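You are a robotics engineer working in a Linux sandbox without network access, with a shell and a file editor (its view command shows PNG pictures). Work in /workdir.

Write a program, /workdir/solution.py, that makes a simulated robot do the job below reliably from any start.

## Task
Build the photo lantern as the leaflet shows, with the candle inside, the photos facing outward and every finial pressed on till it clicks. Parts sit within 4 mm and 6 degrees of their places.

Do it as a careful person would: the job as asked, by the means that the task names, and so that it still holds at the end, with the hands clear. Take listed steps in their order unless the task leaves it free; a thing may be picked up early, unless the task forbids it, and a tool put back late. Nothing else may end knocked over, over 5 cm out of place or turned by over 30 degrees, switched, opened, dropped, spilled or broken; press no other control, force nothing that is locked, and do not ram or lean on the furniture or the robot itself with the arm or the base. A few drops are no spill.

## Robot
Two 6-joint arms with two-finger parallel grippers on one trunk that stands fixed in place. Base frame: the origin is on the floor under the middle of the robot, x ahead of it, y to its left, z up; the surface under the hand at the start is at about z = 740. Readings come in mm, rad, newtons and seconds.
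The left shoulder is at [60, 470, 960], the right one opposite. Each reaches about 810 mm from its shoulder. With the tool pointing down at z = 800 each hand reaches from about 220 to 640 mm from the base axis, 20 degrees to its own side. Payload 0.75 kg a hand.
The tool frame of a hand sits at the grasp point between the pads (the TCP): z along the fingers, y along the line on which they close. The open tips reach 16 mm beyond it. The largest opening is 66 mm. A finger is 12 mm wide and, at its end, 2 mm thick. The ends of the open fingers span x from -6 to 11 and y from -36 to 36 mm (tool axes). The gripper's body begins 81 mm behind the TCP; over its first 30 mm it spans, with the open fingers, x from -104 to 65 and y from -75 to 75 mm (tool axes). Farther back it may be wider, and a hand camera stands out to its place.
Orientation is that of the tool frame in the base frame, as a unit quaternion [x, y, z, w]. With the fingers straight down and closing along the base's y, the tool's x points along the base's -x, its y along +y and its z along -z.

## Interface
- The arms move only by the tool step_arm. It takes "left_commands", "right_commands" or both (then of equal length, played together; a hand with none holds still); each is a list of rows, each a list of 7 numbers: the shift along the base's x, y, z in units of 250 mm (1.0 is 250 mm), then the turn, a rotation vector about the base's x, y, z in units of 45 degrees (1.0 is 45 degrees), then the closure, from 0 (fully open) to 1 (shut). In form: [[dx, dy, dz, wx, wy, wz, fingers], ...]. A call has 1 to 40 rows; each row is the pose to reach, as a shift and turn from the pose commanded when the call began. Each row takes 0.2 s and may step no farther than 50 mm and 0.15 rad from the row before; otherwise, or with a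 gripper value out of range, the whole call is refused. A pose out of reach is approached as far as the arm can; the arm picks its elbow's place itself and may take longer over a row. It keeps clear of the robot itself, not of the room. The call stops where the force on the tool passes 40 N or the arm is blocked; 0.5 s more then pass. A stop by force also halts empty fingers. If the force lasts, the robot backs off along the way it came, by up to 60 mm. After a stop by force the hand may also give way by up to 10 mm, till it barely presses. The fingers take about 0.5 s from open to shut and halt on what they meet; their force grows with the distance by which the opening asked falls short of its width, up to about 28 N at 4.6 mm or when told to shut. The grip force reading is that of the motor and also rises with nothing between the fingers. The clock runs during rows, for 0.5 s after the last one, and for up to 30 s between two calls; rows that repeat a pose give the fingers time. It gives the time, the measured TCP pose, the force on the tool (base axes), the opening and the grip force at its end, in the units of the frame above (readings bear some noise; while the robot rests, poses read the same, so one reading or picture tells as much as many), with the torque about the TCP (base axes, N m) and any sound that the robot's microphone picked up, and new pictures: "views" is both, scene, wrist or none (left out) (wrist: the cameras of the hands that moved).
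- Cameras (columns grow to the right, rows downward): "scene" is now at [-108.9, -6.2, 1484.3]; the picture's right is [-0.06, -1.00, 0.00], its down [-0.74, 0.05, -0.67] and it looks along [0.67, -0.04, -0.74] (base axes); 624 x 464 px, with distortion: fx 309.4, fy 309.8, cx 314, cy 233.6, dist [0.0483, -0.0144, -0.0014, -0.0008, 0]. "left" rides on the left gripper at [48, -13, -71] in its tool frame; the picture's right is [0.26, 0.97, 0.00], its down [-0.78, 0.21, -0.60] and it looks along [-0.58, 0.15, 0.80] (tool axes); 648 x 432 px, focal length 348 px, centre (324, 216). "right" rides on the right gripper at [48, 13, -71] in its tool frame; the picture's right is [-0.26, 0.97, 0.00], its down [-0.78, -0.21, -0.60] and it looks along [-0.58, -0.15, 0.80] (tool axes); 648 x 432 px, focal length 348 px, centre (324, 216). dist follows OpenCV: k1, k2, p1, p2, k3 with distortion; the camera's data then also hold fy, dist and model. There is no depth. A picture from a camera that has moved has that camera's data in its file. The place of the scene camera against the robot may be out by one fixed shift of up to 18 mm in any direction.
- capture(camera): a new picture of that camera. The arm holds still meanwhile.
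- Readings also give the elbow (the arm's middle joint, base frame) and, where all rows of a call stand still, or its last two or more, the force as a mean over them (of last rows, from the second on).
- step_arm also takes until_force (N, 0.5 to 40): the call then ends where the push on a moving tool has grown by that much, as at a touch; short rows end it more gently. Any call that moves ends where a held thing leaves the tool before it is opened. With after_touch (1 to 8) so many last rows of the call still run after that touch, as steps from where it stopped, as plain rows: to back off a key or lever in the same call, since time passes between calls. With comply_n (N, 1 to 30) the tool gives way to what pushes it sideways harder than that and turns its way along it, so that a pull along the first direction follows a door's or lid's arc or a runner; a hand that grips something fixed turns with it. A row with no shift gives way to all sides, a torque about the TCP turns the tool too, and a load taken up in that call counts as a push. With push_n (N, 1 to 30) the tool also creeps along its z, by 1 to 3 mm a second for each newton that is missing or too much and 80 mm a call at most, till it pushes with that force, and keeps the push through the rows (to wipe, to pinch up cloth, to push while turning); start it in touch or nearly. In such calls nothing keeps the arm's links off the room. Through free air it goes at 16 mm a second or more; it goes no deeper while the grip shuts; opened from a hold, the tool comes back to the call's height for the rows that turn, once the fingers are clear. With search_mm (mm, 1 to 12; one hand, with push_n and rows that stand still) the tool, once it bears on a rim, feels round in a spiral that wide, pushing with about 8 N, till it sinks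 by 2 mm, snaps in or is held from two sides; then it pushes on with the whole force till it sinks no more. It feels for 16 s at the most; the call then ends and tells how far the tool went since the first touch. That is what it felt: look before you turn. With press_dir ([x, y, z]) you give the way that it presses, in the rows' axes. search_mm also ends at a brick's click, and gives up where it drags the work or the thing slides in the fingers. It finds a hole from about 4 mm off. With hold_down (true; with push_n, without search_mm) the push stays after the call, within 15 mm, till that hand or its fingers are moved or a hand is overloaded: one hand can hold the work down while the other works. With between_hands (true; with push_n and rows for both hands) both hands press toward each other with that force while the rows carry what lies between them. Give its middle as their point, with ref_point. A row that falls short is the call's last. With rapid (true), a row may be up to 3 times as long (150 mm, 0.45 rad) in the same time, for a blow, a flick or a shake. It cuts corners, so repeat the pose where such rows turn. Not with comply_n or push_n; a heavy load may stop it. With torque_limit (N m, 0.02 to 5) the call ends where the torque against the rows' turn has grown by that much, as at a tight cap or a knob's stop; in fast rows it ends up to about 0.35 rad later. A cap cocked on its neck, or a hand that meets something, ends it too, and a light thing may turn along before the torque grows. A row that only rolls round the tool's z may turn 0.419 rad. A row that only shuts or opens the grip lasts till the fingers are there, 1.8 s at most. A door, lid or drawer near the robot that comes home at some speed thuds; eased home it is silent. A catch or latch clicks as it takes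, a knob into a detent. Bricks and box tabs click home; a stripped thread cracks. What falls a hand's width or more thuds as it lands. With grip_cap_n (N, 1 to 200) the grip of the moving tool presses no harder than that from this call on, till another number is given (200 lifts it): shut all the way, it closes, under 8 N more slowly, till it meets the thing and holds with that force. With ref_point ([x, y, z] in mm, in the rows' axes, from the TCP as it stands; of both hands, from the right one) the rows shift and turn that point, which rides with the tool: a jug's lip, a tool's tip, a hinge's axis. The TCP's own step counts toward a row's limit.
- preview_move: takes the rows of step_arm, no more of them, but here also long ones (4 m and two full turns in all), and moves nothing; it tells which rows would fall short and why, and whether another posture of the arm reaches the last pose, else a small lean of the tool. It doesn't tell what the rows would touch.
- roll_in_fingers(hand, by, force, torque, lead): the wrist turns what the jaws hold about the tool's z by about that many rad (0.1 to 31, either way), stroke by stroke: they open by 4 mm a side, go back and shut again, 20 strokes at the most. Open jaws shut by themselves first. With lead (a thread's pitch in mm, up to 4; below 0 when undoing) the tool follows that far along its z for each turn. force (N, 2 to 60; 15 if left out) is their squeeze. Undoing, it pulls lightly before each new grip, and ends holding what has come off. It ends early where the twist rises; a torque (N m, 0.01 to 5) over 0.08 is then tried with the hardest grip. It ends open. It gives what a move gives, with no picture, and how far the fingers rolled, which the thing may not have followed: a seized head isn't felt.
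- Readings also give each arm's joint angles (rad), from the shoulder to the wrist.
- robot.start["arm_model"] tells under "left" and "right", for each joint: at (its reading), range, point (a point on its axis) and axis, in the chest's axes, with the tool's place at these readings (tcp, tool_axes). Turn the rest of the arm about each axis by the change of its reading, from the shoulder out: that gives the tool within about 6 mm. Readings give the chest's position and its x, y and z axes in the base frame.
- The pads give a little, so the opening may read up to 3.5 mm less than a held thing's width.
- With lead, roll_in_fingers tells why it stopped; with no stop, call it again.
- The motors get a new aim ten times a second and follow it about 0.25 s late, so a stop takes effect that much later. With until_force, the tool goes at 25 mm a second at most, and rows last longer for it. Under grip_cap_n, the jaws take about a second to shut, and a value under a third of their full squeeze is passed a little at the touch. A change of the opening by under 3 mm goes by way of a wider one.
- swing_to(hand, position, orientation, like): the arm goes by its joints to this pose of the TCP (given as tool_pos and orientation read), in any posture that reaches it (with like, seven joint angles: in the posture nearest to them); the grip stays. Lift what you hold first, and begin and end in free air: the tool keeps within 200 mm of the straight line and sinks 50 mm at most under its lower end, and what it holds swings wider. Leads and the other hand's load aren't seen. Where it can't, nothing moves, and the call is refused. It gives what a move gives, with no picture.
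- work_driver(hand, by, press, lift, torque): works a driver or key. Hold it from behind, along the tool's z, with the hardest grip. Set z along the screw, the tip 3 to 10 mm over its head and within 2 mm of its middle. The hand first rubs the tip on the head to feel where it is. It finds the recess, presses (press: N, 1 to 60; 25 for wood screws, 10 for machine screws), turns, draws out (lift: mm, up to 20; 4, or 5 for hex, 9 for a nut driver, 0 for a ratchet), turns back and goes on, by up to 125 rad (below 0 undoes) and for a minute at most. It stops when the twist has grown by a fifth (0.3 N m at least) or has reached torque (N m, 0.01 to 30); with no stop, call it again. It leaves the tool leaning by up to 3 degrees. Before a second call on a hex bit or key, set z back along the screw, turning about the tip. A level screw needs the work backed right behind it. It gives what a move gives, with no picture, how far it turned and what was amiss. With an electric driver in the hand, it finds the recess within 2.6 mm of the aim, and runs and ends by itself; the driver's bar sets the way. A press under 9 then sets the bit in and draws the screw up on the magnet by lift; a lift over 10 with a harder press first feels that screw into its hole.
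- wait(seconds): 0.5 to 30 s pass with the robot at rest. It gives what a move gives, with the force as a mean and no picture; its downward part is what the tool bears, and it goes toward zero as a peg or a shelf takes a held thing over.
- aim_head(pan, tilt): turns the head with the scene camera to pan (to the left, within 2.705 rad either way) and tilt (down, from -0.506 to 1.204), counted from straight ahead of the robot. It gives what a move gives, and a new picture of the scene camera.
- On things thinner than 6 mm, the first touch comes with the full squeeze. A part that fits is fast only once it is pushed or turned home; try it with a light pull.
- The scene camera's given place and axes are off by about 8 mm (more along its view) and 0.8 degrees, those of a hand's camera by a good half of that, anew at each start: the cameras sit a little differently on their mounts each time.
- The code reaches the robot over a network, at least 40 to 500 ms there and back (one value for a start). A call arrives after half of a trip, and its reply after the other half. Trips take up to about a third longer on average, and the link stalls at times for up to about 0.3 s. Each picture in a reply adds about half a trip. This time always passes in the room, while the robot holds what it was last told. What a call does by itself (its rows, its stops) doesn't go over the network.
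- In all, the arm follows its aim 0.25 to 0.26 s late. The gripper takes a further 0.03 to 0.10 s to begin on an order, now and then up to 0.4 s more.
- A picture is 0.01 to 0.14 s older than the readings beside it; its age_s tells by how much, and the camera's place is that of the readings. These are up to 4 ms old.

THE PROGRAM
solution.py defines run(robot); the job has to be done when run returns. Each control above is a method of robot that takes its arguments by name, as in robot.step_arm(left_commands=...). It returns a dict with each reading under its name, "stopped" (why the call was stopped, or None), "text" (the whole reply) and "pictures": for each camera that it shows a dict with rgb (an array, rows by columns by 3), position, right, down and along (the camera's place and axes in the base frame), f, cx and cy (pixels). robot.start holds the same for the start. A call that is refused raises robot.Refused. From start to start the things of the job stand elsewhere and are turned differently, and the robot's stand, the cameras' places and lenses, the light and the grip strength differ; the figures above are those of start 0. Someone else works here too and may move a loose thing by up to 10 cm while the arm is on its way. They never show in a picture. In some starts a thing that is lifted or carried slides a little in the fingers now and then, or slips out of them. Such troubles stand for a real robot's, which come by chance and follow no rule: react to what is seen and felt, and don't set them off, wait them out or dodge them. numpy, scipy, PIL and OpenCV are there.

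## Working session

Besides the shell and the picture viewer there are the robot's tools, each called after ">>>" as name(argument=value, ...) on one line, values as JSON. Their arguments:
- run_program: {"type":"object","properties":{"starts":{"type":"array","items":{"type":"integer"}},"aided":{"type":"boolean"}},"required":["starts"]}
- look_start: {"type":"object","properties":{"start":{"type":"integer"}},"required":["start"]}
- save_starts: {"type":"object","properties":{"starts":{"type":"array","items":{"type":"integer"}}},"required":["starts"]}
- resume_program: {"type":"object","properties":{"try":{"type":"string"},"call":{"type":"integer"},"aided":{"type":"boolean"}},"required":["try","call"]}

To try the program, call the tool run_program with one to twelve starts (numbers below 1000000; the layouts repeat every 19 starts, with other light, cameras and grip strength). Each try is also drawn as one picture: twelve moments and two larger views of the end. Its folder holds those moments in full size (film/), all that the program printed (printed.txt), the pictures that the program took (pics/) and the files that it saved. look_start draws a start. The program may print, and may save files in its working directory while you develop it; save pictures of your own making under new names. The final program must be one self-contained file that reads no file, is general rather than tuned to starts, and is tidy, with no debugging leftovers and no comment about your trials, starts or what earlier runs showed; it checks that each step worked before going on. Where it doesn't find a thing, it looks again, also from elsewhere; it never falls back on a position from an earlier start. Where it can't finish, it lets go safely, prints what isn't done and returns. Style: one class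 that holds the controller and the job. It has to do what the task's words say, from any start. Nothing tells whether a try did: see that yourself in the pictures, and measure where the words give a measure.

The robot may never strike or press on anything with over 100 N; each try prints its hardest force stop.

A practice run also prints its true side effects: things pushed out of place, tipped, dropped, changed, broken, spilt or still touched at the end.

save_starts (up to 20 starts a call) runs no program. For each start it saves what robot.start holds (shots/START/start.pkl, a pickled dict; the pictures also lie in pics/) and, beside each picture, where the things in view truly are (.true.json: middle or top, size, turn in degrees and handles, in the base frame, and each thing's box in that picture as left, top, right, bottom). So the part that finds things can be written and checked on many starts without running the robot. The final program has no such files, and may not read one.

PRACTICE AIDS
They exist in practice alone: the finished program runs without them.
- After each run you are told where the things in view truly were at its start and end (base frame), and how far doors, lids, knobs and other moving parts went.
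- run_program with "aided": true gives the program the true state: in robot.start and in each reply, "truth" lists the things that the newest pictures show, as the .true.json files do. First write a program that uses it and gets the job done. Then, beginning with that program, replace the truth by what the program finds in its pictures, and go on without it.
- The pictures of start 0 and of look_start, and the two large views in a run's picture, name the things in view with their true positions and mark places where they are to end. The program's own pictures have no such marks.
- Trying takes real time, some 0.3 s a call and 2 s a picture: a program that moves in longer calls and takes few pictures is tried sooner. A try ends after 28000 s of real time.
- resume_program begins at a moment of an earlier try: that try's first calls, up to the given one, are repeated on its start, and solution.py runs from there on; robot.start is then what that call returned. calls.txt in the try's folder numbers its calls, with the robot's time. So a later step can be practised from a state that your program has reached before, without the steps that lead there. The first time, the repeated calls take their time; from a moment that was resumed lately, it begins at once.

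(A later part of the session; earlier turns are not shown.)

```bash
cd /workdir && ls && wc -l src/* && cat mk.sh && cat dev/trace.py && cat tmp/mock.py
```

```text
__pycache__
dev
mk.sh
pics
runs
shots
solution.py
src
start0
tmp
   167 src/10_geometry.py
   117 src/20_parts.py
   401 src/30_vision.py
   339 src/40_control.py
   259 src/50_looking.py
   597 src/60_job.py
     4 src/90_main.py
  1884 total
#!/bin/bash
cd /workdir; cat src/*.py > solution.py; for f in "$@"; do cat dev/$f.py >> solution.py; done; python3 -m py_compile solution.py && wc -l solution.py


# ---- development hooks
import sys, io, pickle, time, traceback, os
np.set_printoptions(linewidth=200, suppress=True, precision=1)
_D = SimpleNamespace(n=0, pics=0, calls=0, view=None, im=None, b=None, t0=time.time(), f=open('trace.txt', 'w'), rec=[], marks={}, note='')
def _log(*a, show=False):
    print('[%d/%d]' % (_D.calls, _D.pics), *a, file=_D.f, flush=True)
    if show: print('[%d/%d]' % (_D.calls, _D.pics), *a)
def _g(x): return x * np.r_[1, 1, 1, [1 / DEG] * 3]
def _flush():
    if _D.im is not None:
        im = _D.im if _D.im.shape[0] != 432 else _D.im[::-1, ::-1].copy()
        cv2.putText(im, '%d %s' % (_D.n, _D.note), (4, 16), 0, .5, (0, 255, 255), 1); cv2.imwrite('v%03d.jpg' % _D.n, im, [1, 88]); _D.im = None
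_mv = make_view
def make_view(p, pose=None):
    _flush(); v = _mv(p, pose); _D.n = _D.pics; _D.view = v; _D.im = np.clip(v.rgb[..., ::-1], 0, 255).astype(np.uint8).copy(); _D.note = ''; return v
_fit = fit
def fit(view, model, guess, doubt, *a, **k):
    r = _fit(view, model, guess, doubt, *a, **k); _D.last = r
    if view is _D.view and _D.im is not None and hasattr(r, 'pixels'):
        for u, ok in zip(r.pixels, r.agree): cv2.circle(_D.im, (int(round(u[0])), int(round(u[1]))), 0 if ok else 1, (0, 255, 0) if ok else (0, 0, 255), -1)
        _D.note += ' %s %.2f' % (model.colour, r.share)
    _log('   fit', model.colour, 'share %.2f n %d' % (r.share, r.count), _g(gap(guess, r.pose)), 'at', place(r.pose))
    return r
_cal = calibrate
def calibrate(s, e):
    r = _cal(s, e); _log('   cal max res %.1f' % np.abs(r[1]).max()); return r
def _consts():
    c = {n: v for n, v in globals().items() if n.isupper() and not n.startswith('_') and isinstance(v, (SimpleNamespace, np.ndarray))}
    for n, v in list(globals().items()):
        if n.isupper() and isinstance(v, (list, dict)): c.update({(n, k): x for k, x in (v.items() if isinstance(v, dict) else enumerate(v)) if isinstance(x, (SimpleNamespace, np.ndarray))})
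    return c
class _P(pickle.Pickler):
    ids = {id(v): n for n, v in _consts().items()}
    def persistent_id(s, o): return repr(s.ids[id(o)]) if id(o) in s.ids else None
class _U(pickle.Unpickler):
    def persistent_load(s, n): return _consts()[eval(n)]
def _state():
    f = io.BytesIO(); _P(f).dump({k: v for k, v in vars(_D.b).items() if k not in ('robot', 'reply')}); return f.getvalue()
class _R:
    def __init__(s, r): s.r = r; s.start = r.start; s.Refused = r.Refused
    def __getattr__(s, name):
        def f(**k):
            rec = dict(name=name, k=k, stack=[fr.name for fr in traceback.extract_stack()[-22:-1] if fr.name != 'g'])
            if _D.b is not None:
                rec['aim'] = [a.aim.copy() for a in _D.b.arms]
                if name == 'capture': rec['state'] = _state()
            _D.calls += 1; o = getattr(s.r, name)(**k)
            if name in ('capture', 'aim_head'): _D.pics += 1
            rec['pic'] = _D.pics; rec['o'] = {a: b for a, b in o.items() if a != 'pictures'}; _D.rec.append(rec)
            rec['cams'] = {c: {a: b for a, b in p.items() if a != 'rgb'} for c, p in (o.get('pictures') or {}).items()}
            odd = {k: v for k, v in o.items() if k not in s.start and k not in ('taken', 'truth') and 'joints allow' not in k and 'mean force' not in k}
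            if o['stopped'] or odd: _log('!!', name, o['stopped'], odd)
            return o
        return f
def _wrap(name, show=False, after=None):
    f = getattr(LanternBuilder, name)
    def g(self, *a, **k):
        d = lambda x: getattr(x, 'name', None) or (place(x) if getattr(x, 'shape', 0) == (4, 4) else x if isinstance(x, (int, float)) or getattr(x, 'shape', 0) == (3,) else '.')
        if not after: _log(name, *map(d, a), show=show)
        r = f(self, *a, **k)
        if after: _log(name, *map(d, a), '->', *after(self, r, *a), show=show)
        return r
    g.__name__ = name; setattr(LanternBuilder, name, g)
_miss = lambda s, r, arm, goal, *a: (_g(gap(tool_of(arm), goal)), 'F', np.array(s.reply[arm.name + '_contact_force']))
for _n in ('glide', 'travel', 'align'): _wrap(_n, after=_miss)
_wrap('land', after=lambda s, r, arm, p, goal, *a: (carry(inverse(_D.mouth), r) * (-1, -1, 1), 'miss', turn_z(-yaw(tool_of(arm)))[:3, :3] @ (r - goal) * (-1, -1, 1),))
_ff = LanternBuilder.feel_for
def _feel(self, arm, point, mouth, *a):
    _D.mouth = mouth; return _ff(self, arm, point, mouth, *a)
LanternBuilder.feel_for = _feel
_wrap('descend', after=lambda s, r, arm, *a: (carry(inverse(_D.mouth), r) * (-1, -1, 1), 'q3 %.2f' % arm.joints[2]))
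_dr = LanternBuilder.drive
def _drive(self, arm, path, force=None):
    _dr(self, arm, path, force)
    if force is not None and force[2] < -2: _log('press', -force[2], _g(gap(tool_of(arm), tool_of(arm, path[-1]))), 'F', np.array(self.reply[arm.name + '_contact_force']))
LanternBuilder.drive = _drive
_wrap('watch', after=lambda s, r, *a: (_g(gap(np.eye(4), inverse(s.base.pose @ s.right.held.goal) @ s.right.held.pose)),))
_wrap('work_way', after=lambda s, r, *a: (r[0], r[4], r[-1], [round(apart(shoulder(h), r[-1])) for h in SIDE]))
_att = LanternBuilder.attempt
def _attempt(self, step, *a):
    _D.marks[_D.calls] = _state(); _log('STEP', step.__name__, 'clock', getattr(self, 'reply', {}).get('clock'), 'real %.0f' % (time.time() - _D.t0))
    def g(*a):
        try: step(*a)
        except Exception as e:
            _log('TROUBLE', repr(e), [f.name for f in traceback.extract_tb(e.__traceback__) if f.name != 'g'])
            if not isinstance(e, RuntimeError): _log(traceback.format_exc())
            raise
    return _att(self, g, *a)
LanternBuilder.attempt = _attempt
_wrap('set_fingers', after=lambda s, r, arm, *a: (arm.opening,))
for _n in ('feel_for', 'find', 'see_held'): _wrap(_n, after=lambda s, r, *a: (r,))
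_wrap('push_home', after=lambda s, r, arm, goal, *a: (arm.held.clicked, arm.held.pose[2, 3] - goal[2, 3],))
_wrap('inspect', after=lambda s, r, arm, part: (s.is_home(part), _g(gap(s.base.pose @ part.goal, _D.last.pose)), _D.last.pose[2, 3] - (s.base.pose @ part.goal)[2, 3]))
_wrap('plan', after=lambda s, r, *a: (r and (r.arm.name, round(r.cost, 2), 'tilt %.0f' % ((np.pi - lean(r.tool)) / DEG), joints_for(r.arm, r.tool), r.end is not None and joints_for(r.arm, r.end)),))
_wrap('survey', after=lambda s, r: ([(p.name, p.model.colour, None if p.pose is None else place(p.pose)[:2].round().tolist()) for p in s.parts if p not in s.pillars],))
for _n in [n for n in vars(LanternBuilder) if n.startswith(('set_', 'put_', 'slide_', 'bring_', 'turn_', 'learn', 'locate', 'pick', 'let_go', 'check', 'thread', 'lower', 'take_', 'search')) and n != 'set_fingers']: _wrap(_n)
def run(robot):
    b = _D.b = LanternBuilder(_R(robot))
    if '_RESUME' in globals():
        import base64, zlib; vars(b).update(_U(io.BytesIO(zlib.decompress(base64.b64decode(_RESUME)))).load()); _D.calls = _CALL
    try: b.build()
    except Exception:
        _log(traceback.format_exc()); _log(traceback.format_exc(limit=-1), show=True)
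    _flush(); pickle.dump(dict(rec=_D.rec, marks=_D.marks, end=_state(), start={a: b for a, b in robot.start.items() if a != 'pictures'}), open('rec.pkl', 'wb'))
    _log('end real %.0f s, clock %s' % (time.time() - _D.t0, b.reply['clock']), show=True)
import sys,pickle,os,copy
os.chdir('/tmp'); src=open('/workdir/solution.py').read(); exec(compile(src,'/workdir/solution.py','exec'))
class Mock:
    class Refused(Exception): pass
    def __init__(s,n):
        s.start=pickle.load(open(f'/workdir/shots/{n}/start.pkl','rb')); s.o=dict(s.start); s.b=None; s.rows=0
        s.cmd={}
    def aim_head(s,**k): return dict(s.o)
    def capture(s,camera): return dict(s.start)
    def step_arm(s,**k):
        for arm in s.b.arms:
            rows=k.get(arm.name+'_commands')
            if not rows: continue
            rows=np.array(rows); st=np.diff(np.r_[np.zeros((1,6)),rows[:,:6]*np.repeat([250,45*DEG],3)],axis=0); s.rows+=len(rows)+2.5
            T0=forward(arm.name,arm.aim); P=[T0]+[nudged(T0,r[:6]*np.repeat([250,45*DEG],3)) for r in rows]
            g=np.array([gap(a,b) for a,b in zip(P,P[1:])])
            if np.linalg.norm(g[:,:3],axis=1).max()>50 or np.linalg.norm(g[:,3:],axis=1).max()>.15: print('ROW TOO LONG',_g(g[np.linalg.norm(g[:,:3],axis=1).argmax()]),[f.name for f in traceback.extract_stack()[-12:] if f.name!='g'])
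            for T in P:
                a=backward(arm.name,T); w,f=sag(arm.joints); e=a-w-arm.joints; q=arm.joints+np.sign(e)*np.maximum(np.abs(e)-f,0)
                for _ in range(2): w,f=sag(q); e=a-w-arm.joints; q=arm.joints+np.sign(e)*np.maximum(np.abs(e)-f,0)
                arm.joints=q
            if q[2]<.4 or q[4]<.15: print('LIMIT',q,[f.name for f in traceback.extract_stack()[-12:] if f.name!='g'])
            T=shift(-arm.skew)@forward(arm.name,q); s.o[arm.name+'_tool_pos']=place(T); s.o[arm.name+'_orientation']=Rotation.from_matrix(T[:3,:3]).as_quat()
            s.o[arm.name+'_opening']=max(66*(1-rows[-1,6]),s.w if rows[-1,6]==1 else 0)
        s.o['text']='click' if any(a.held in s.b.finials for a in s.b.arms) else ''; s.o['clock']=s.rows*.2
        return dict(s.o)
L=LanternBuilder
def snap(self,arm): return SimpleNamespace(hand=arm.name)
def find(self,view,part,span): self.settle(part,self.expected(part),view.hand); return True
def sight(self,arm,plate): self.sightings.append(SimpleNamespace(hand=arm.name,joints=arm.joints)); plate.seen_by=arm.name
_th=L.take_hold
def take_hold(self,part,plan): M.w=plan.grip.width; return _th(self,part,plan)
def search(self,part):
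    if part.pose is None: print('SEARCH',part.name); self.settle(part,shift(place((self.pillar_rack if part is self.candle else self.slide_rack).pose)+(105,0 if part is self.candle else 60*int(part.name[-1])-330,0)))
_sv=L.survey
def survey(self):
    if self.mat is None:
        _sv(self); import json
        T=json.load(open(f'/workdir/shots/{n}/pics/000_scene.true.json'))['things']
        if self.slide_rack.pose is None: self.settle(self.slide_rack,shift(*np.mean([t['centre'] for t in T if 'slide' in t['name']],0)[:2],740)@turn_z(-np.pi/2))
        o=(np.array([t['centre'] for t in T if 'base' in t['name']][0])-place(self.base.pose))*(1,1,0); self.mat+=o
        for p in self.parts:
            if p.pose is not None and not p.holder: self.settle(p,shift(o)@p.pose)
        _log('mat near edge',self.mat[:,0].min(),[round(inside(self.mat,(400,50)))])
L.snap,L.find,L.sight,L.take_hold,L.search,L.survey=snap,find,sight,take_hold,search,survey; L.see_held=lambda *a:True; L.watch=lambda *a:None; L.inspect=lambda *a:0
for n in map(int,sys.argv[1:]):
    M=Mock(n); _D.f=open(f'/workdir/tmp/mock{n}.txt','w'); _D.calls=0; t0=time.time(); b=M.b=_D.b=L(_R(M))
    try: b.build(); print(n,'ok',end=' ')
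    except Exception: print(n,traceback.format_exc(limit=-2))
    print('calls',_D.calls,'sim %.0f s'%(M.rows*.2),'cpu %.0f'%(time.time()-t0),place(b.base.pose),[round(apart(shoulder(h),place(b.base.pose))) for h in SIDE],flush=True)
    if os.environ.get('WHY'):
        arm=b.right; seat=min(SLIDE_SEATS,key=lambda s:abs(wrap(yaw(b.base.pose@s)-np.pi-bearing('right',place(b.base.pose))-.12)))
        for part in [p for p in b.slides if p.holder is b.slide_rack]:
            print(part.name,part.model.colour,place(part.pose))
            for tilt in sorted(SLIDE_GRIP.tilts):
                g=grasp_of(SLIDE_GRIP,tilt); out=[]
                for pose,m,l in ((b.expected(part),3,25),(b.expected(b.base)@seat,1,SLIDE_BODY+12))[:2 if part is b.slides[1] else 1]:
                    T=pose@inverse(g); q=joints_for(arm,T); out+=[q,reachable(arm,q),'q3up %.2f'%joints_for(arm,raised(T,l))[2],'room %.1f'%headroom(b.ground(m,[part]),carry(T,b.body(arm,22)))]
                print('  ',tilt,*out)
    if os.environ.get('WHYF'):
        for p in b.finials: print(p.name,place(p.pose),p.holder is not None)
        for arm in b.arms:
          for k,seat in enumerate(FINIAL_SEATS):
            pose=b.expected(b.base)@seat; ef=b.judge(arm,30,b.finials,(),(1,8),35)
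            print(arm.name,k,'D %.0f'%apart(shoulder(arm.name),place(pose)),'dir %.0f'%(wrap(yaw(b.base.pose)+k*SIXTH-bearing(arm.name,place(pose)))/DEG),any(p.seat is seat for p in b.finials),np.array([b.easiest(ef,b.finials[0],pose,grasp_of(FINIAL_GRIP,t))[0] for t in sorted(FINIAL_GRIP.tilts)]))
    if os.environ.get('WHYP'):
        for p in b.parts:
            if not p.holder and p.pose is not None: print(p.name,place(p.pose),'yaw %.0f'%(yaw(p.pose)/DEG))
        p=[f for f in b.finials if not f.holder and f.pose is not None]; p=max(p,key=lambda p:p.pose[1,3]); print(p.name)
        arm=b.right
        for t in sorted(FINIAL_GRIP.tilts):
            g=grasp_of(FINIAL_GRIP,t); o=[]
            for T in tool_poses(p,b.expected(p),g)[::2]:
                q=joints_for(arm,T); o.append('%s%.0f'%('' if reachable(arm,q) else 'r',headroom(b.ground(3,[p]),carry(T,b.body(arm,30)))))
            print(t,o)
        for t in (42,45,48,50,53,56,60):
            T=min(tool_poses(p,b.expected(p),grasp_of(FINIAL_GRIP,t)),key=lambda T:abs(joints_for(arm,T)[3])+abs(joints_for(arm,T)[5])); W=carry(T,b.body(arm,30))
            print(t,(joints_for(arm,T)*100).round(),(joints_for(arm,raised(T,25))*100).round(),headroom(b.ground(3,[p]),W),b.body(arm,30)[W[:,2].argmin()])
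```

```bash
cd /workdir && cat src/60_job*
```

```text
    # ------------------------------------------------------------ handling

    def above(self, part, grasp):
        """By how much a hand must rise from a grasp to be clear of the part."""
        return max(40.0, part.model.height - carry(inverse(grasp), 16 * UP)[2] + 8)

    def take_hold(self, part, plan):
        """Looks at a part from just above and grips it."""
        arm, grip = plan.arm, plan.grip
        self.make_way(arm)
        self.set_fingers(arm, grip.opening)
        self.travel(arm, raised(plan.tool, self.above(part, plan.grasp)))
        if not self.find(self.snap(arm), part, 10):
            raise RuntimeError(f"the {part.name} is not where it was")
        goal = nearest(tool_poses(part, part.pose, plan.grasp), plan.tool)
        self.glide(arm, goal, 14)
        self.align(arm, goal, 1.8, 1.2 * DEG, 2)
        self.relax(arm)
        self.set_fingers(arm, 0)
        tool = tool_of(arm)
        if not -4.5 < arm.opening - grip.width < 2.5:
            self.set_fingers(arm, grip.opening)
            self.glide(arm, raised(tool, self.above(part, plan.grasp)))
            raise RuntimeError(f"the fingers missed the {part.name}")
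        return nudged(plan.grasp, gap(plan.grasp, inverse(tool) @ goal @ plan.grasp) * (1, 0, 1, 0, 1, 0))

    def pick(self, part, plan, lift):
        """Grips a part and lifts it along its own axis."""
        part.grasp, part.origin = self.take_hold(part, plan), (part.holder, part.pose)
        plan.arm.held, part.grip, part.end, part.holder, part.clicked = part, plan.grip, plan.end, None, False
        self.glide(plan.arm, shift(part.pose[:3, 2] * lift) @ tool_of(plan.arm), 10, GENTLY)

    def ready(self, part, grip, goal, arms=None, extra=(), lift=25.0):
        """Plans how to take a part, once the arm that is to do it has seen it."""
        for _ in range(3):
            plan = self.plan(arms or [arm for arm in self.arms if arm.calibrated], part, grip, goal, extra, lift)
            target = self.top if part.holder is self.base and self.top.holder else part.holder or part
            if plan and target.seen_by == plan.arm.name:
                return plan
            arm = plan.arm if plan else min(arms or self.arms, key=lambda arm: apart(shoulder(arm.name), place(part.pose)))
            if not plan and target.seen_by:
                break
            self.locate(arm, target)
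        return None

    def fetch(self, parts, seats, grip, arms, room, lift=35):
        """Picks up one of some parts that can be brought to one of some seats, with room to rise over it.

        One that has missed its seat comes first.
        """
        for arm in self.arms:
            if arm.held:
                return arm
        astray = [(part, part.goal) for part in self.family(self.base)[1:] if not self.is_home(part)]
        for part, seat in astray or product(parts, seats):
            plan = self.ready(part, grip, self.expected(self.base) @ seat, arms, (), room)
            if plan:
                part.goal = seat
                self.pick(part, plan, lift)
                return plan.arm
        raise RuntimeError("the next part can't be brought to its place")

    def holding_at(self, arm, pose):
        """The tool pose, nearest to the planned one, that puts the held part at a pose."""
        return nearest(tool_poses(arm.held, pose, arm.held.grasp), arm.held.end)

    def bring(self, arm, goal, height, plate):
        """Carries the held part to where the hand's camera sees its goal, and its foot against a plain ground."""
        part, tool = arm.held, self.holding_at(arm, raised(goal, height))
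        ahead, eye = -level(yaw(tool)), place(tool @ MOUNTS[arm.name]) - place(tool @ part.grasp)
        short = np.clip((eye[2] + 20) * np.tan(np.pi - lean(tool) + 14 * DEG) + eye @ ahead, 20, 130)
        effort, ground = self.judge(arm, part.grip.width, lift=0), self.ground(8)
        edges, options = carry(plate.pose, plate.model.rims[:, 0]), []
        for back, side, up in product((0, 12, 24, -12), (0, 12, -12, 24, -24), (0, 25, 60, 110)):
            pose = shift(-ahead * (short + back) + np.cross(UP, ahead) * side + up * UP) @ tool
            foot = place(pose @ part.grasp)
            plain = np.linalg.norm(edges - (foot - eye * (foot[2] - edges[0, 2]) / eye[2]), axis=1).min()
            cost = effort(pose) + max(0, 14 - plain) / 4 + np.linalg.norm([back, side, up]) / 30
            options.append((cost if headroom(ground, carry(pose @ part.grasp, bulk(part.model))) > 8 else np.inf, pose))
        poses = [pose for cost, pose in sorted(options, key=lambda option: option[0]) if cost < np.inf]
        for _ in range(3):
            self.travel(arm, poses[0] if poses else tool)
            view = self.snap(arm)
            held = self.see_held(arm, view) and (part not in self.pillars or self.see_foot(arm, view))
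            if (self.find(view, plate, 6) or self.find(view, plate, 30)) and held:
                return
            poses = [pose for pose in poses if np.linalg.norm(place(pose) - place(poses[0])) > 28]
        raise RuntimeError(f"the {plate.name} is not where it was" if held else f"the {part.name} is not seen in the fingers")

    def hover(self, arm, pose, angle):
        """Brings the held part near a pose, and to within an angle of its attitude."""
        goal = self.holding_at(arm, pose)
        rise = tool_of(arm)[2, 3] - goal[2, 3]
        if rise > 25:
            self.travel(arm, goal)
        else:
            self.glide(arm, goal, 14)
        self.align(arm, goal, 3.5, angle)

    def sink_in(self, arm, plate, depth, doubt, catch, angle, taps):
        """Brings the held part upright over its seat and feels for the way in, which begins depth above the seat.

        Taps that miss can swivel the part in the fingers, so it is measured anew after a few of them.
        """
        part, chance = arm.held, odds(*doubt)
        for _ in range(9 // taps):
            self.bring(arm, self.expected(self.base) @ part.goal, depth + 20, plate)
            self.hover(arm, raised(levelled(self.base.pose) @ part.goal, depth + 8), angle)
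            self.find(self.snap(arm), plate, 6)
            mouth = shift(carry(self.base.pose @ part.goal, depth * UP)) @ turn_z(yaw(tool_of(arm)))
            if self.feel_for(arm, place(part.grasp), mouth, chance, catch, 5, min(depth / 2, 5), taps):
                return
            self.glide(arm, raised(tool_of(arm), 15), 8, GENTLY)
        raise RuntimeError(f"the {part.name} did not go in")

    def push_home(self, arm, goal, force):
        """Moves the held part straight down to its goal, stirs it if it sticks, and presses till it clicks or up to a force."""
        part = arm.held
        end = raised(tool_of(arm), goal[2, 3] - part.pose[2, 3] - 1.5)
        self.glide(arm, end, 3, GENTLY)
        for radius in (1.5, 3.0):
            if part.pose[2, 3] - goal[2, 3] > 3.5 and not part.clicked:
                self.stir(arm, end, radius)
        for push in range(2, force + 1, 2):
            if not part.clicked:
                self.drive(arm, [joints_for(arm, end)] * 3, -push * UP)

    def make_sure(self, arm):
        """Checks that the held pillar stands upright in its hole, so that it can be let go."""
        pillar, goal, view = arm.held, self.base.pose @ arm.held.goal, self.snap(arm)
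        view.hidden = cover(view, [carry(goal, lathe([(14, 0), (14, HOLE_DEPTH + 8)]))], 0)
        if self.see_held(arm, view):
            miss = gap(goal, pillar.pose)
            if np.hypot(*miss[3:5]) > 8 * DEG or miss[2] > HOLE_DEPTH - 5:
                self.glide(arm, raised(tool_of(arm), 30), 8, GENTLY)
                raise RuntimeError(f"the {pillar.name} is not in its hole")

    def let_go(self, arm):
        """Opens the fingers on a part that stands on the table or in its seat in the lantern, and lifts them off."""
        part, lift = arm.held, self.above(arm.held, arm.held.grasp)
        self.relax(arm)
        arm.held, part.grasp = None, None
        if part.goal is not None:
            part.holder, part.seat = self.base, part.goal
        part.pose = self.expected(part)
        self.set_fingers(arm, part.grip.opening - 3)
        self.glide(arm, raised(tool_of(arm), lift), 14)

    def seat(self, arm, force):
        """Pushes the held part home, lets go and looks; one that is in line but too high is gripped and pushed again."""
        part = arm.held
        for more in (0, 4, 8):
            self.push_home(arm, self.base.pose @ part.goal, force + more)
            if part in self.pillars:
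                self.make_sure(arm)
            self.let_go(arm)
            self.inspect(arm, part)
            if self.is_home(part):
                return
            plan = self.plan([arm], part, part.grip, self.base.pose @ part.goal, lift=0)
            if more == 8 or not plan or part not in (*self.pillars, *self.finials) or apart(place(part.seat), place(part.goal)) > 4:
                raise RuntimeError(f"the {part.name} does not sit right")
            self.pick(part, plan, 0)

    def put_back(self, arm):
        """Sets the held part down where it was taken from; a threaded slide is left where it is."""
        part, (holder, pose) = arm.held, arm.held.origin
        if not self.is_threaded(part):
            self.travel(arm, self.holding_at(arm, raised(pose, 25)))
            self.push_home(arm, pose, 0)
        part.goal = None
        self.let_go(arm)
        part.holder, part.pose = holder, pose

    def put_aside(self, part, grip, keep_out):
        """Moves a small part to a free spot near an arm, outside some solids."""
        plan = self.ready(part, grip, None)
        if plan is None:
            raise RuntimeError(f"the {part.name} is out of reach")
        arm = plan.arm
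        solids = [footprint(corners) for corners in self.solids([part]) + keep_out]
        spots = [np.array([x, y, TABLE]) for x in np.arange(260, 640, 15.0) for y in np.arange(-620, 621, 15.0)]
        costs = [(2 * max(0, 75 + max(inside(corners, spot) for corners in solids)) + 4 * max(0, 35 - inside(self.mat, spot))
                  + abs(apart(shoulder(arm.name), spot) - 420) / 4 + apart(spot, place(part.pose)) / 20, *spot) for spot in spots]
        for _, *spot in sorted(costs)[:1200:8]:
            plan = self.plan([arm], part, grip, shift(spot), keep_out[:1])
            if plan:
                part.goal = None
                self.pick(part, plan, 30)
                self.travel(arm, self.holding_at(arm, raised(shift(spot), 15)))
                self.push_home(arm, shift(spot), 0)
                return self.let_go(arm)
        raise RuntimeError(f"there is no room for the {part.name}")

    # ------------------------------------------------------------ the base

    def get_bearings(self):
        """Finds the parts, and learns the arms' errors on the two plates."""
        self.survey()
        missing = [part.name for part in self.parts if part.pose is None and part not in (self.candle, *self.finials)]
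        if missing:
            raise RuntimeError("not found: " + ", ".join(missing))
        plates = (self.top, self.base)
        rough = [place(plate.pose) for plate in plates]
        self.learn_arm(self.left, self.top, 4)
        for arm in self.arms:
            self.learn_arm(arm, self.base, 5)
        offsets = [(place(plate.pose) - spot) * (1, 1, 0) for plate, spot in zip(plates, rough) if plate.seen_by]
        if not offsets:
            raise RuntimeError("the hands' cameras found neither plate")
        self.scene_shift += np.mean(offsets, 0)
        self.mat += np.mean(offsets, 0)
        for part in self.parts:
            if part.pose is not None and not part.seen_by and not part.holder:
                self.settle(part, shift(np.mean(offsets, 0)) @ part.pose)
        for arm, rack in ((self.right, self.slide_rack), (self.left, self.pillar_rack)):
            if arm.calibrated:
                self.locate(arm, rack)
        self.search(self.candle)
        self.oriented = True

    def work_way(self):
        """The way along which the base can be slid to where both arms work best on it."""
        start = place(self.base.pose)
        small = [part for part in (self.candle, *self.finials) if part.pose is not None]
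        large = [footprint(corners) for corners in self.solids([self.base, *small, *self.pillars, *self.slides])]

        def room(spot):
            return -max(inside(corners, spot) for corners in large)

        def way_to(spot, bend):
            via = (start + spot) / 2 + bend * np.cross(UP, spot - start)
            return np.concatenate([np.linspace(start, via, 5), np.linspace(via, spot, 5)[1:]])

        def spot_cost(spot):
            left, right = (apart(shoulder(hand), spot) for hand in SIDE)
            return (2 * max(0, left - 555) + max(0, right - 570) + 0.05 * (left + right) + 0.6 * max(0, 160 - room(spot))
                    + 20 * max(0, 120 - room(spot)) + 20 * max(0, 75 - inside(self.mat, spot)) + 0.03 * apart(start, spot)
                    + 8 * sum(apart(place(part.pose), spot) < 160 for part in small))

        spots = sorted((np.array([x, y, TABLE]) for x in np.arange(340, 540, 8.0) for y in np.arange(-100, 220, 8.0)), key=spot_cost)
        ways = [(spot_cost(spot) + 10 * abs(bend) + 20 * max(0, min(122, room(start)) - min(map(room, way_to(spot, bend)[1:-1]))),
                 way_to(spot, bend)) for spot in spots[:250] for bend in (0, 0.15, -0.15, 0.3, -0.3)]
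        return min(ways, key=lambda entry: entry[0])[1]

    def bring_base(self):
        """Slides the base to where both arms reach it, once the small parts are out of its way."""
        self.search(self.candle)
        way = self.work_way()
        lantern = LANTERN + way[-1]
        swept = np.concatenate([lathe([(PLATE_RADIUS + 8, 1)]) + spot for spot in way])
        for part, grip in [(self.candle, CANDLE_GRIP)] + [(finial, FINIAL_GRIP) for finial in self.finials]:
            if part.pose is not None and (inside(footprint(swept), place(part.pose)) > -grip.width / 2 - 8 or (
                    apart(place(part.pose), way[-1]) < 200 and not self.plan(self.arms, part, grip, None, [lantern]))):
                self.put_aside(part, grip, [lantern, swept])
        for _ in range(3):
            if apart(place(self.base.pose), way[-1]) > 12:
                self.slide_base(way)
                way = np.linspace(place(self.expected(self.base)), way[-1], 3)
        for arm in self.arms:
            self.learn_arm(arm, self.base, 4 if arm.calibrated else 7)
            if not arm.calibrated:
                raise RuntimeError(f"the {arm.name} hand's camera did not find the base")
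        self.work_spot, self.first_heading = way[-1], yaw(self.base.pose)

    def slide_base(self, way):
        """Drags the base by the fingertips, set into its recess."""
        opening, plans = 22, []
        for arm, tilt, swing in product(self.arms, (0, 8, 16, 24, 32), (0, 20, -20, 40, -40)):
            if arm.calibrated:
< truncated lines 272-331 >
...place(self.top.grasp), raised(goal, pin), odds(1.5, 1.5), (1.8, 1.8), 9, 4.5, 4):
            self.glide(arm, raised(tool_of(arm), 20), 8, GENTLY)
            self.put_back(arm)
            raise RuntimeError("the top did not go onto the pins")
        self.seat(arm, 4)

    # ------------------------------------------------------------ slides

    def turn_lantern(self, heading):
        """Turns the lantern on the table by its knob, bearing down on it so that the top is not lifted."""
        arm = self.left
        for _ in range(5):
            angle = wrap(heading - yaw(self.base.pose))
            if abs(angle) < 7 * DEG:
                return
            if self.top.seen_by is None:
                self.locate(arm, self.top)
            angle, top = np.clip(angle, -80 * DEG, 80 * DEG), self.expected(self.top)
            effort, plans = self.judge(arm, KNOB_GRIP.opening, [self.top], lift=40), []
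            for tilt in KNOB_GRIP.tilts:
                grasp = grasp_of(KNOB_GRIP, tilt)
                for tools in zip(*(tool_poses(self.top, top @ turn_z(angle * share), grasp) for share in (0, 0.5, 1))):
                    cost = max(map(effort, tools)) + tilt / 12
                    plans.append(SimpleNamespace(cost=cost, arm=arm, grasp=grasp, tool=tools[0], grip=KNOB_GRIP))
            plan = min(plans, key=lambda plan: plan.cost)
            if plan.cost == np.inf:
                raise RuntimeError("the lantern's knob is out of reach")
            self.take_hold(self.top, plan)
            top, start, slack = levelled(self.top.pose), tool_of(arm), np.sign(angle) * 5 * DEG
            drift = np.clip((self.work_spot - place(top)) * (1, 1, 0), -4 * abs(angle), 4 * abs(angle))
            self.glide(arm, shift(drift) @ top @ turn_z(angle + slack) @ inverse(top) @ start, 16, -2.5 * UP)
            self.relax(arm)
            self.settle(self.top, levelled(tool_of(arm) @ inverse(start) @ top) @ turn_z(-slack))
            self.set_fingers(arm, KNOB_GRIP.opening)
            self.glide(arm, raised(tool_of(arm), 45), 14)
            if not self.find(self.snap(arm), self.top, 12):
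                self.locate(arm, self.top)
        raise RuntimeError("the lantern does not turn")

    def turn_back(self):
        """Turns the lantern to how it stood at first, and sees that the slides still sit right."""
        self.turn_lantern(self.first_heading)
        for slide in self.slides:
            self.inspect(self.left, slide)

    def take_post(self, seat):
        """Puts the left hand's camera where it sees the face of a slide that the right hand brings to a seat."""
        goal, grasp = self.expected(self.base) @ seat, self.right.held.grasp
        hand = carry(goal @ inverse(grasp), self.body(self.right))
        poses = self.viewpoints(self.left, self.base, (350, 380, 410), (25, 18, 32), (15, 0, 30, -15), (0,), 30, place(goal), [hand + 130 * UP])
        if not poses:
            raise RuntimeError("the left hand finds no place to watch from")
        self.set_fingers(self.left, OPENING)
        self.travel(self.left, poses[0])

    def watch(self, plate, pivot):
        """Measures with the left camera how the held slide stands against a plate; it is surest at the height pivot."""
        slide, tool, view = self.right.held, tool_of(self.right), self.snap(self.left)
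        view.hidden = cover(view, [carry(tool, finger(self.right.opening, side)) for side in (1, -1)], 4)
        found = find_plate(view, plate.model, plate.pose, spread([5, 5, 3], [0.6, 0.6, 1.5]), self.blind(view, plate))
        if found.share < 0.65 or found.count < 25:
            return
        view.pose = plate.pose @ inverse(found.pose) @ view.pose
        ledge = carry(self.base.pose @ slide.goal @ shift(0, -8, SLIDE_BODY), block(100, 16, -TOP_HEIGHT, 0))
        doubt = spread([1.5, 0.5, 1.5], [0.4, 1.0, 0.5], slide.pose, (slide.pose[2, 3] - pivot) * UP)
        found = fit(view, slide.model, slide.pose, doubt, cover(view, [ledge], 1))
        if found.share > 0.45:
            slide.pose, slide.grasp = found.pose, inverse(tool) @ found.pose

    def is_threaded(self, part):
        """Whether a part is a slide that hangs in the top's slot."""
        if part not in self.slides or part.goal is None:
            return False
        miss = gap(self.base.pose @ part.goal, part.pose)
        return np.hypot(*miss[:2]) < 15 and miss[2] < SLIDE_BODY - 5

    def thread_slide(self, arm):
        """Puts the held slide into the top's slot: first the near corner, then the rest of its foot."""
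        slide, corner, slant, chance = arm.held, shift(SLIDE_WIDTH / 2, 0, 0), turn_y(5 * DEG), odds(0.5, 0.5)
        for _ in range(5):
            self.bring(arm, self.expected(self.base) @ slide.goal, SLIDE_BODY + 22, self.top)
            mouth = raised(levelled(self.base.pose) @ slide.goal, SLIDE_BODY) @ shift(SLOT_LENGTH / 2 - 3.5, 0, 0)
            self.hover(arm, raised(mouth, 8) @ slant @ inverse(corner), 0.7 * DEG)
            self.find(self.snap(arm), self.top, 6)
            self.watch(self.top, slide.pose[2, 3])
            mouth = raised(levelled(self.base.pose) @ slide.goal, SLIDE_BODY) @ shift(SLOT_LENGTH / 2 - 3.5, 0, 0)
            if self.feel_for(arm, place(slide.grasp @ corner), mouth, chance, (2.5, 0.65), 4, 2, 3):
                attitude = shift(-place(slide.pose @ corner)) @ tool_of(arm)
                path = [joints_for(arm, shift(carry(mouth, (along, 0, -down))) @ attitude)
                        for along, down in ((1.5, 3.5), (3, 3.5), (4, 3.5), (4.5, 4), (4.5, 5), (4.5, 7), (4.5, 9), (4, 11), (3.5, 13), (3.5, 13))]
                self.drive(arm, path, GENTLY)
                if carry(inverse(mouth), place(slide.pose @ corner))[2] < -8.5:
                    return
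            self.glide(arm, raised(tool_of(arm), 20), 8, GENTLY)
        raise RuntimeError(f"the {slide.name} did not go into the top's slot")

    def lower_slide(self, arm):
        """Lowers the threaded slide between the pillars till its foot is just over the base's slot; returns that pose."""
        slide = arm.held
        mouth = levelled(self.base.pose @ slide.goal, self.base.pose[2, 3] + BASE_HEIGHT)
        if slide.pose[2, 3] > mouth[2, 3] + 85:
            self.glide(arm, self.holding_at(arm, raised(mouth, 85)), 5, GENTLY)
        self.glide(arm, self.holding_at(arm, raised(mouth, self.shortfall(arm) + 5)), 8, GENTLY)
        self.watch(self.base, self.top.pose[2, 3])
        return mouth

    def shortfall(self, arm):
        """How high over the base the held slide's foot must stay, for the fingertips to keep off the top."""
        tips = carry(inverse(arm.held.grasp), finger(arm.opening, 1))[:, 2].min()
        return max(1.0, SLIDE_BODY - SLOT_DEPTH - tips + 2)

    def drop_slide(self, arm):
        """Lets the slide go just over the base's slot, as the fingers that reach down over its tab can't follow it."""
        slide, mouth = arm.held, self.lower_slide(arm)
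        for slack in (0.4, 0.5, 0.6, 0.8, 1.0, 1.2):
            miss = carry(inverse(mouth), self.land(arm, place(slide.grasp), place(mouth) + self.shortfall(arm) * UP, 0))
            if abs(miss[0]) < 1.3 * slack and abs(miss[1]) < 1.3 * slack:
                break
        self.let_go(arm)
        self.inspect(arm, slide)

    def guide_slide(self, arm):
        """Feels for the base's slot with a slide that is held by the end of its tab, and seats it."""
        slide, chance = arm.held, odds(0.4, 0.7)
        for _ in range(5):
            mouth = self.lower_slide(arm)
            if self.feel_for(arm, place(slide.grasp), mouth, chance, (0.9, 1.4), 4, 2, 3, 0):
                return self.seat(arm, 0)
            self.glide(arm, self.holding_at(arm, raised(mouth, 20)), 8, GENTLY)
        raise RuntimeError(f"the {slide.name} did not go into the base's slot")

    def set_slide(self):
        """Turns the next seat to the side where the right hand holds a slide with its photo outward, and drops one in.

        A slide that stands in the lantern but not in the base's slot is taken again, and guided in.
        """
        arm, centre = self.right, place(self.base.pose)
        count = sum(map(self.is_home, self.slides))
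        astray = [slide for slide in self.slides if slide is arm.held or (slide.holder is self.base and not self.is_home(slide))]
        seat = astray[0].goal if astray else SLIDE_SEATS[(round((np.pi - self.first_heading) / SIXTH - 0.5) + count) % 6]
        if not self.is_threaded(arm.held):
            ahead = bearing("right", centre) + np.arcsin(SLOT_CIRCLE / apart(shoulder("right"), centre))
            self.turn_lantern(ahead + np.pi - yaw(seat))
        slides = [slide for slide in self.family(self.slide_rack)[1:] if slide.model.colour == SLIDE_ORDER[count]]
        slides.sort(key=lambda slide: apart(shoulder("right"), place(slide.pose)))
        if astray:
            self.fetch(astray[:1], [seat], TAB_GRIP, [arm], 25, 6)
        else:
            self.fetch(slides, [seat], SLIDE_GRIP, [arm], SLIDE_BODY + 12)
        self.take_post(seat)
        if not self.is_threaded(arm.held):
            self.thread_slide(arm)
        if arm.held.grip is SLIDE_GRIP:
            self.drop_slide(arm)
        else:
            self.guide_slide(arm)

    # ------------------------------------------------------------ finials

    def next_finial(self, loose):
        """The finial and the free pin to go on with, and the effort: the pins hardest to reach come first."""
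        def remoteness(seat):
            return min(apart(shoulder(arm.name), place(self.base.pose @ seat)) for arm in self.arms)

        options = []
        for seat in sorted(self.free_seats(FINIAL_SEATS, self.right), key=remoteness, reverse=True):
            plans = [self.plan(self.arms, finial, FINIAL_GRIP, self.expected(self.base) @ seat, lift=35) for finial in loose]
            options += [(plan.cost if plan else np.inf, finial, seat) for plan, finial in zip(plans, loose)]
            if min(option[0] for option in options) < 5.5:
                break
        return min(options, key=lambda option: option[0])

    def set_finial(self):
        """Presses a finial onto a free pin till it clicks; one that stands far off is first brought nearer."""
        loose = [part for part in self.finials if not self.is_home(part)]
        if any(part.pose is None for part in loose):
            self.survey()
        if all(part.pose is None for part in loose):
            self.search(loose[0])
        loose, seat = [part for part in loose if part.pose is not None], None
        if all(part.grasp is None and part.holder is None for part in loose):
            effort, finial, seat = self.next_finial(loose)
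            if effort > 5.5 and not finial.spot:
                self.put_aside(finial, FINIAL_GRIP, [LANTERN + place(self.base.pose)])
                finial.spot += 1
                return
            loose = [finial]
        arm = self.fetch(loose, [seat], FINIAL_GRIP, None, 35)
        self.sink_in(arm, self.top, PILLAR_LENGTH - PILLAR_SHOULDER - TOP_HEIGHT, (0.8, 0.8), (1.8, 1.8), 1.2 * DEG, 3)
        self.seat(arm, 10)

    def fasten_finial(self):
        """Presses the finials that stand highest on their pins again, one by one, till one of them clicks."""
        count, heights = self.snapped, []
        for finial in self.finials:
            plan = self.plan(self.arms, finial, FINIAL_GRIP, finial.pose, lift=0)
            if plan:
                self.make_way(plan.arm)
                self.travel(plan.arm, raised(plan.tool, 40))
                heights.append((self.inspect(plan.arm, finial), finial, plan))
        for force in (10, 16):
            for _, finial, plan in sorted(heights, key=lambda entry: -entry[0]):
                if not self.is_home(finial) or self.snapped > count:
                    return
                self.pick(finial, plan, 0)
                self.seat(plan.arm, force)
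        if self.snapped <= count:
            raise RuntimeError("no finial clicks")

    # ------------------------------------------------------------ the whole job

    def recover(self):
        """Gets the hands clear and finds out anew where things are; a threaded slide is not pulled out."""
        for arm in self.arms:
            if not arm.parked:
                self.relax(arm)
            if arm.held and arm.held.goal is None:
                self.put_back(arm)
        if self.is_threaded(self.right.held):
            return
        self.survey()
        for part in self.parts:
            part.seen_by = None
        for part in self.family(self.base)[1:]:
            if not self.is_home(part):
                arm = min(self.arms, key=lambda arm: apart(shoulder(arm.name), place(part.pose)))
                self.locate(arm, self.top if self.is_home(self.top) else self.base)
                self.inspect(arm, part)

    def steps_left(self):
        """What is still to do, in the leaflet's order, each with the step that takes it further."""
        def astray(*parts):
            return sum(not self.is_home(part) for part in parts)

        turned = self.first_heading is not None and abs(wrap(yaw(self.base.pose) - self.first_heading)) > 7 * DEG
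        loose = 6 - astray(*self.finials) - self.snapped
        steps = [(not self.oriented, "finding the parts", self.get_bearings),
                 (self.work_spot is None, "placing the base", self.bring_base),
                 (astray(*self.pillars), f"{astray(*self.pillars)} of the pillars", self.set_pillar),
                 (astray(self.candle), "the candle", self.set_candle),
                 (astray(self.top), "the top", self.set_top),
                 (astray(*self.slides), f"{astray(*self.slides)} of the slides", self.set_slide),
                 (turned and astray(*self.finials) == 6, "turning the lantern back", self.turn_back),
                 (astray(*self.finials), f"{astray(*self.finials)} of the finials", self.set_finial),
                 (loose > 0, f"clicking {loose} of the finials on", self.fasten_finial)]
        return [(what, step) for due, what, step in steps if due]

    def attempt(self, step, *arguments):
        """Runs a step and tells whether it got through."""
        try:
            step(*arguments)
        except Exception as trouble:
            print(f"Trouble: {trouble}")
            return False
        return True

    def build(self):
        troubles = 0
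        while self.steps_left() and troubles < 6:
            worked = (not troubles or self.attempt(self.recover)) and self.attempt(self.steps_left()[0][1])
            troubles = 0 if worked else troubles + 1
        for arm in self.arms:
            if arm.held and not self.attempt(self.put_back, arm):
                self.attempt(self.set_fingers, arm, OPENING)
            self.attempt(self.park, arm)
        left = [what for what, _ in self.steps_left()]
        print("Not done: " + ", ".join(left) if left else "The lantern is built.")
```

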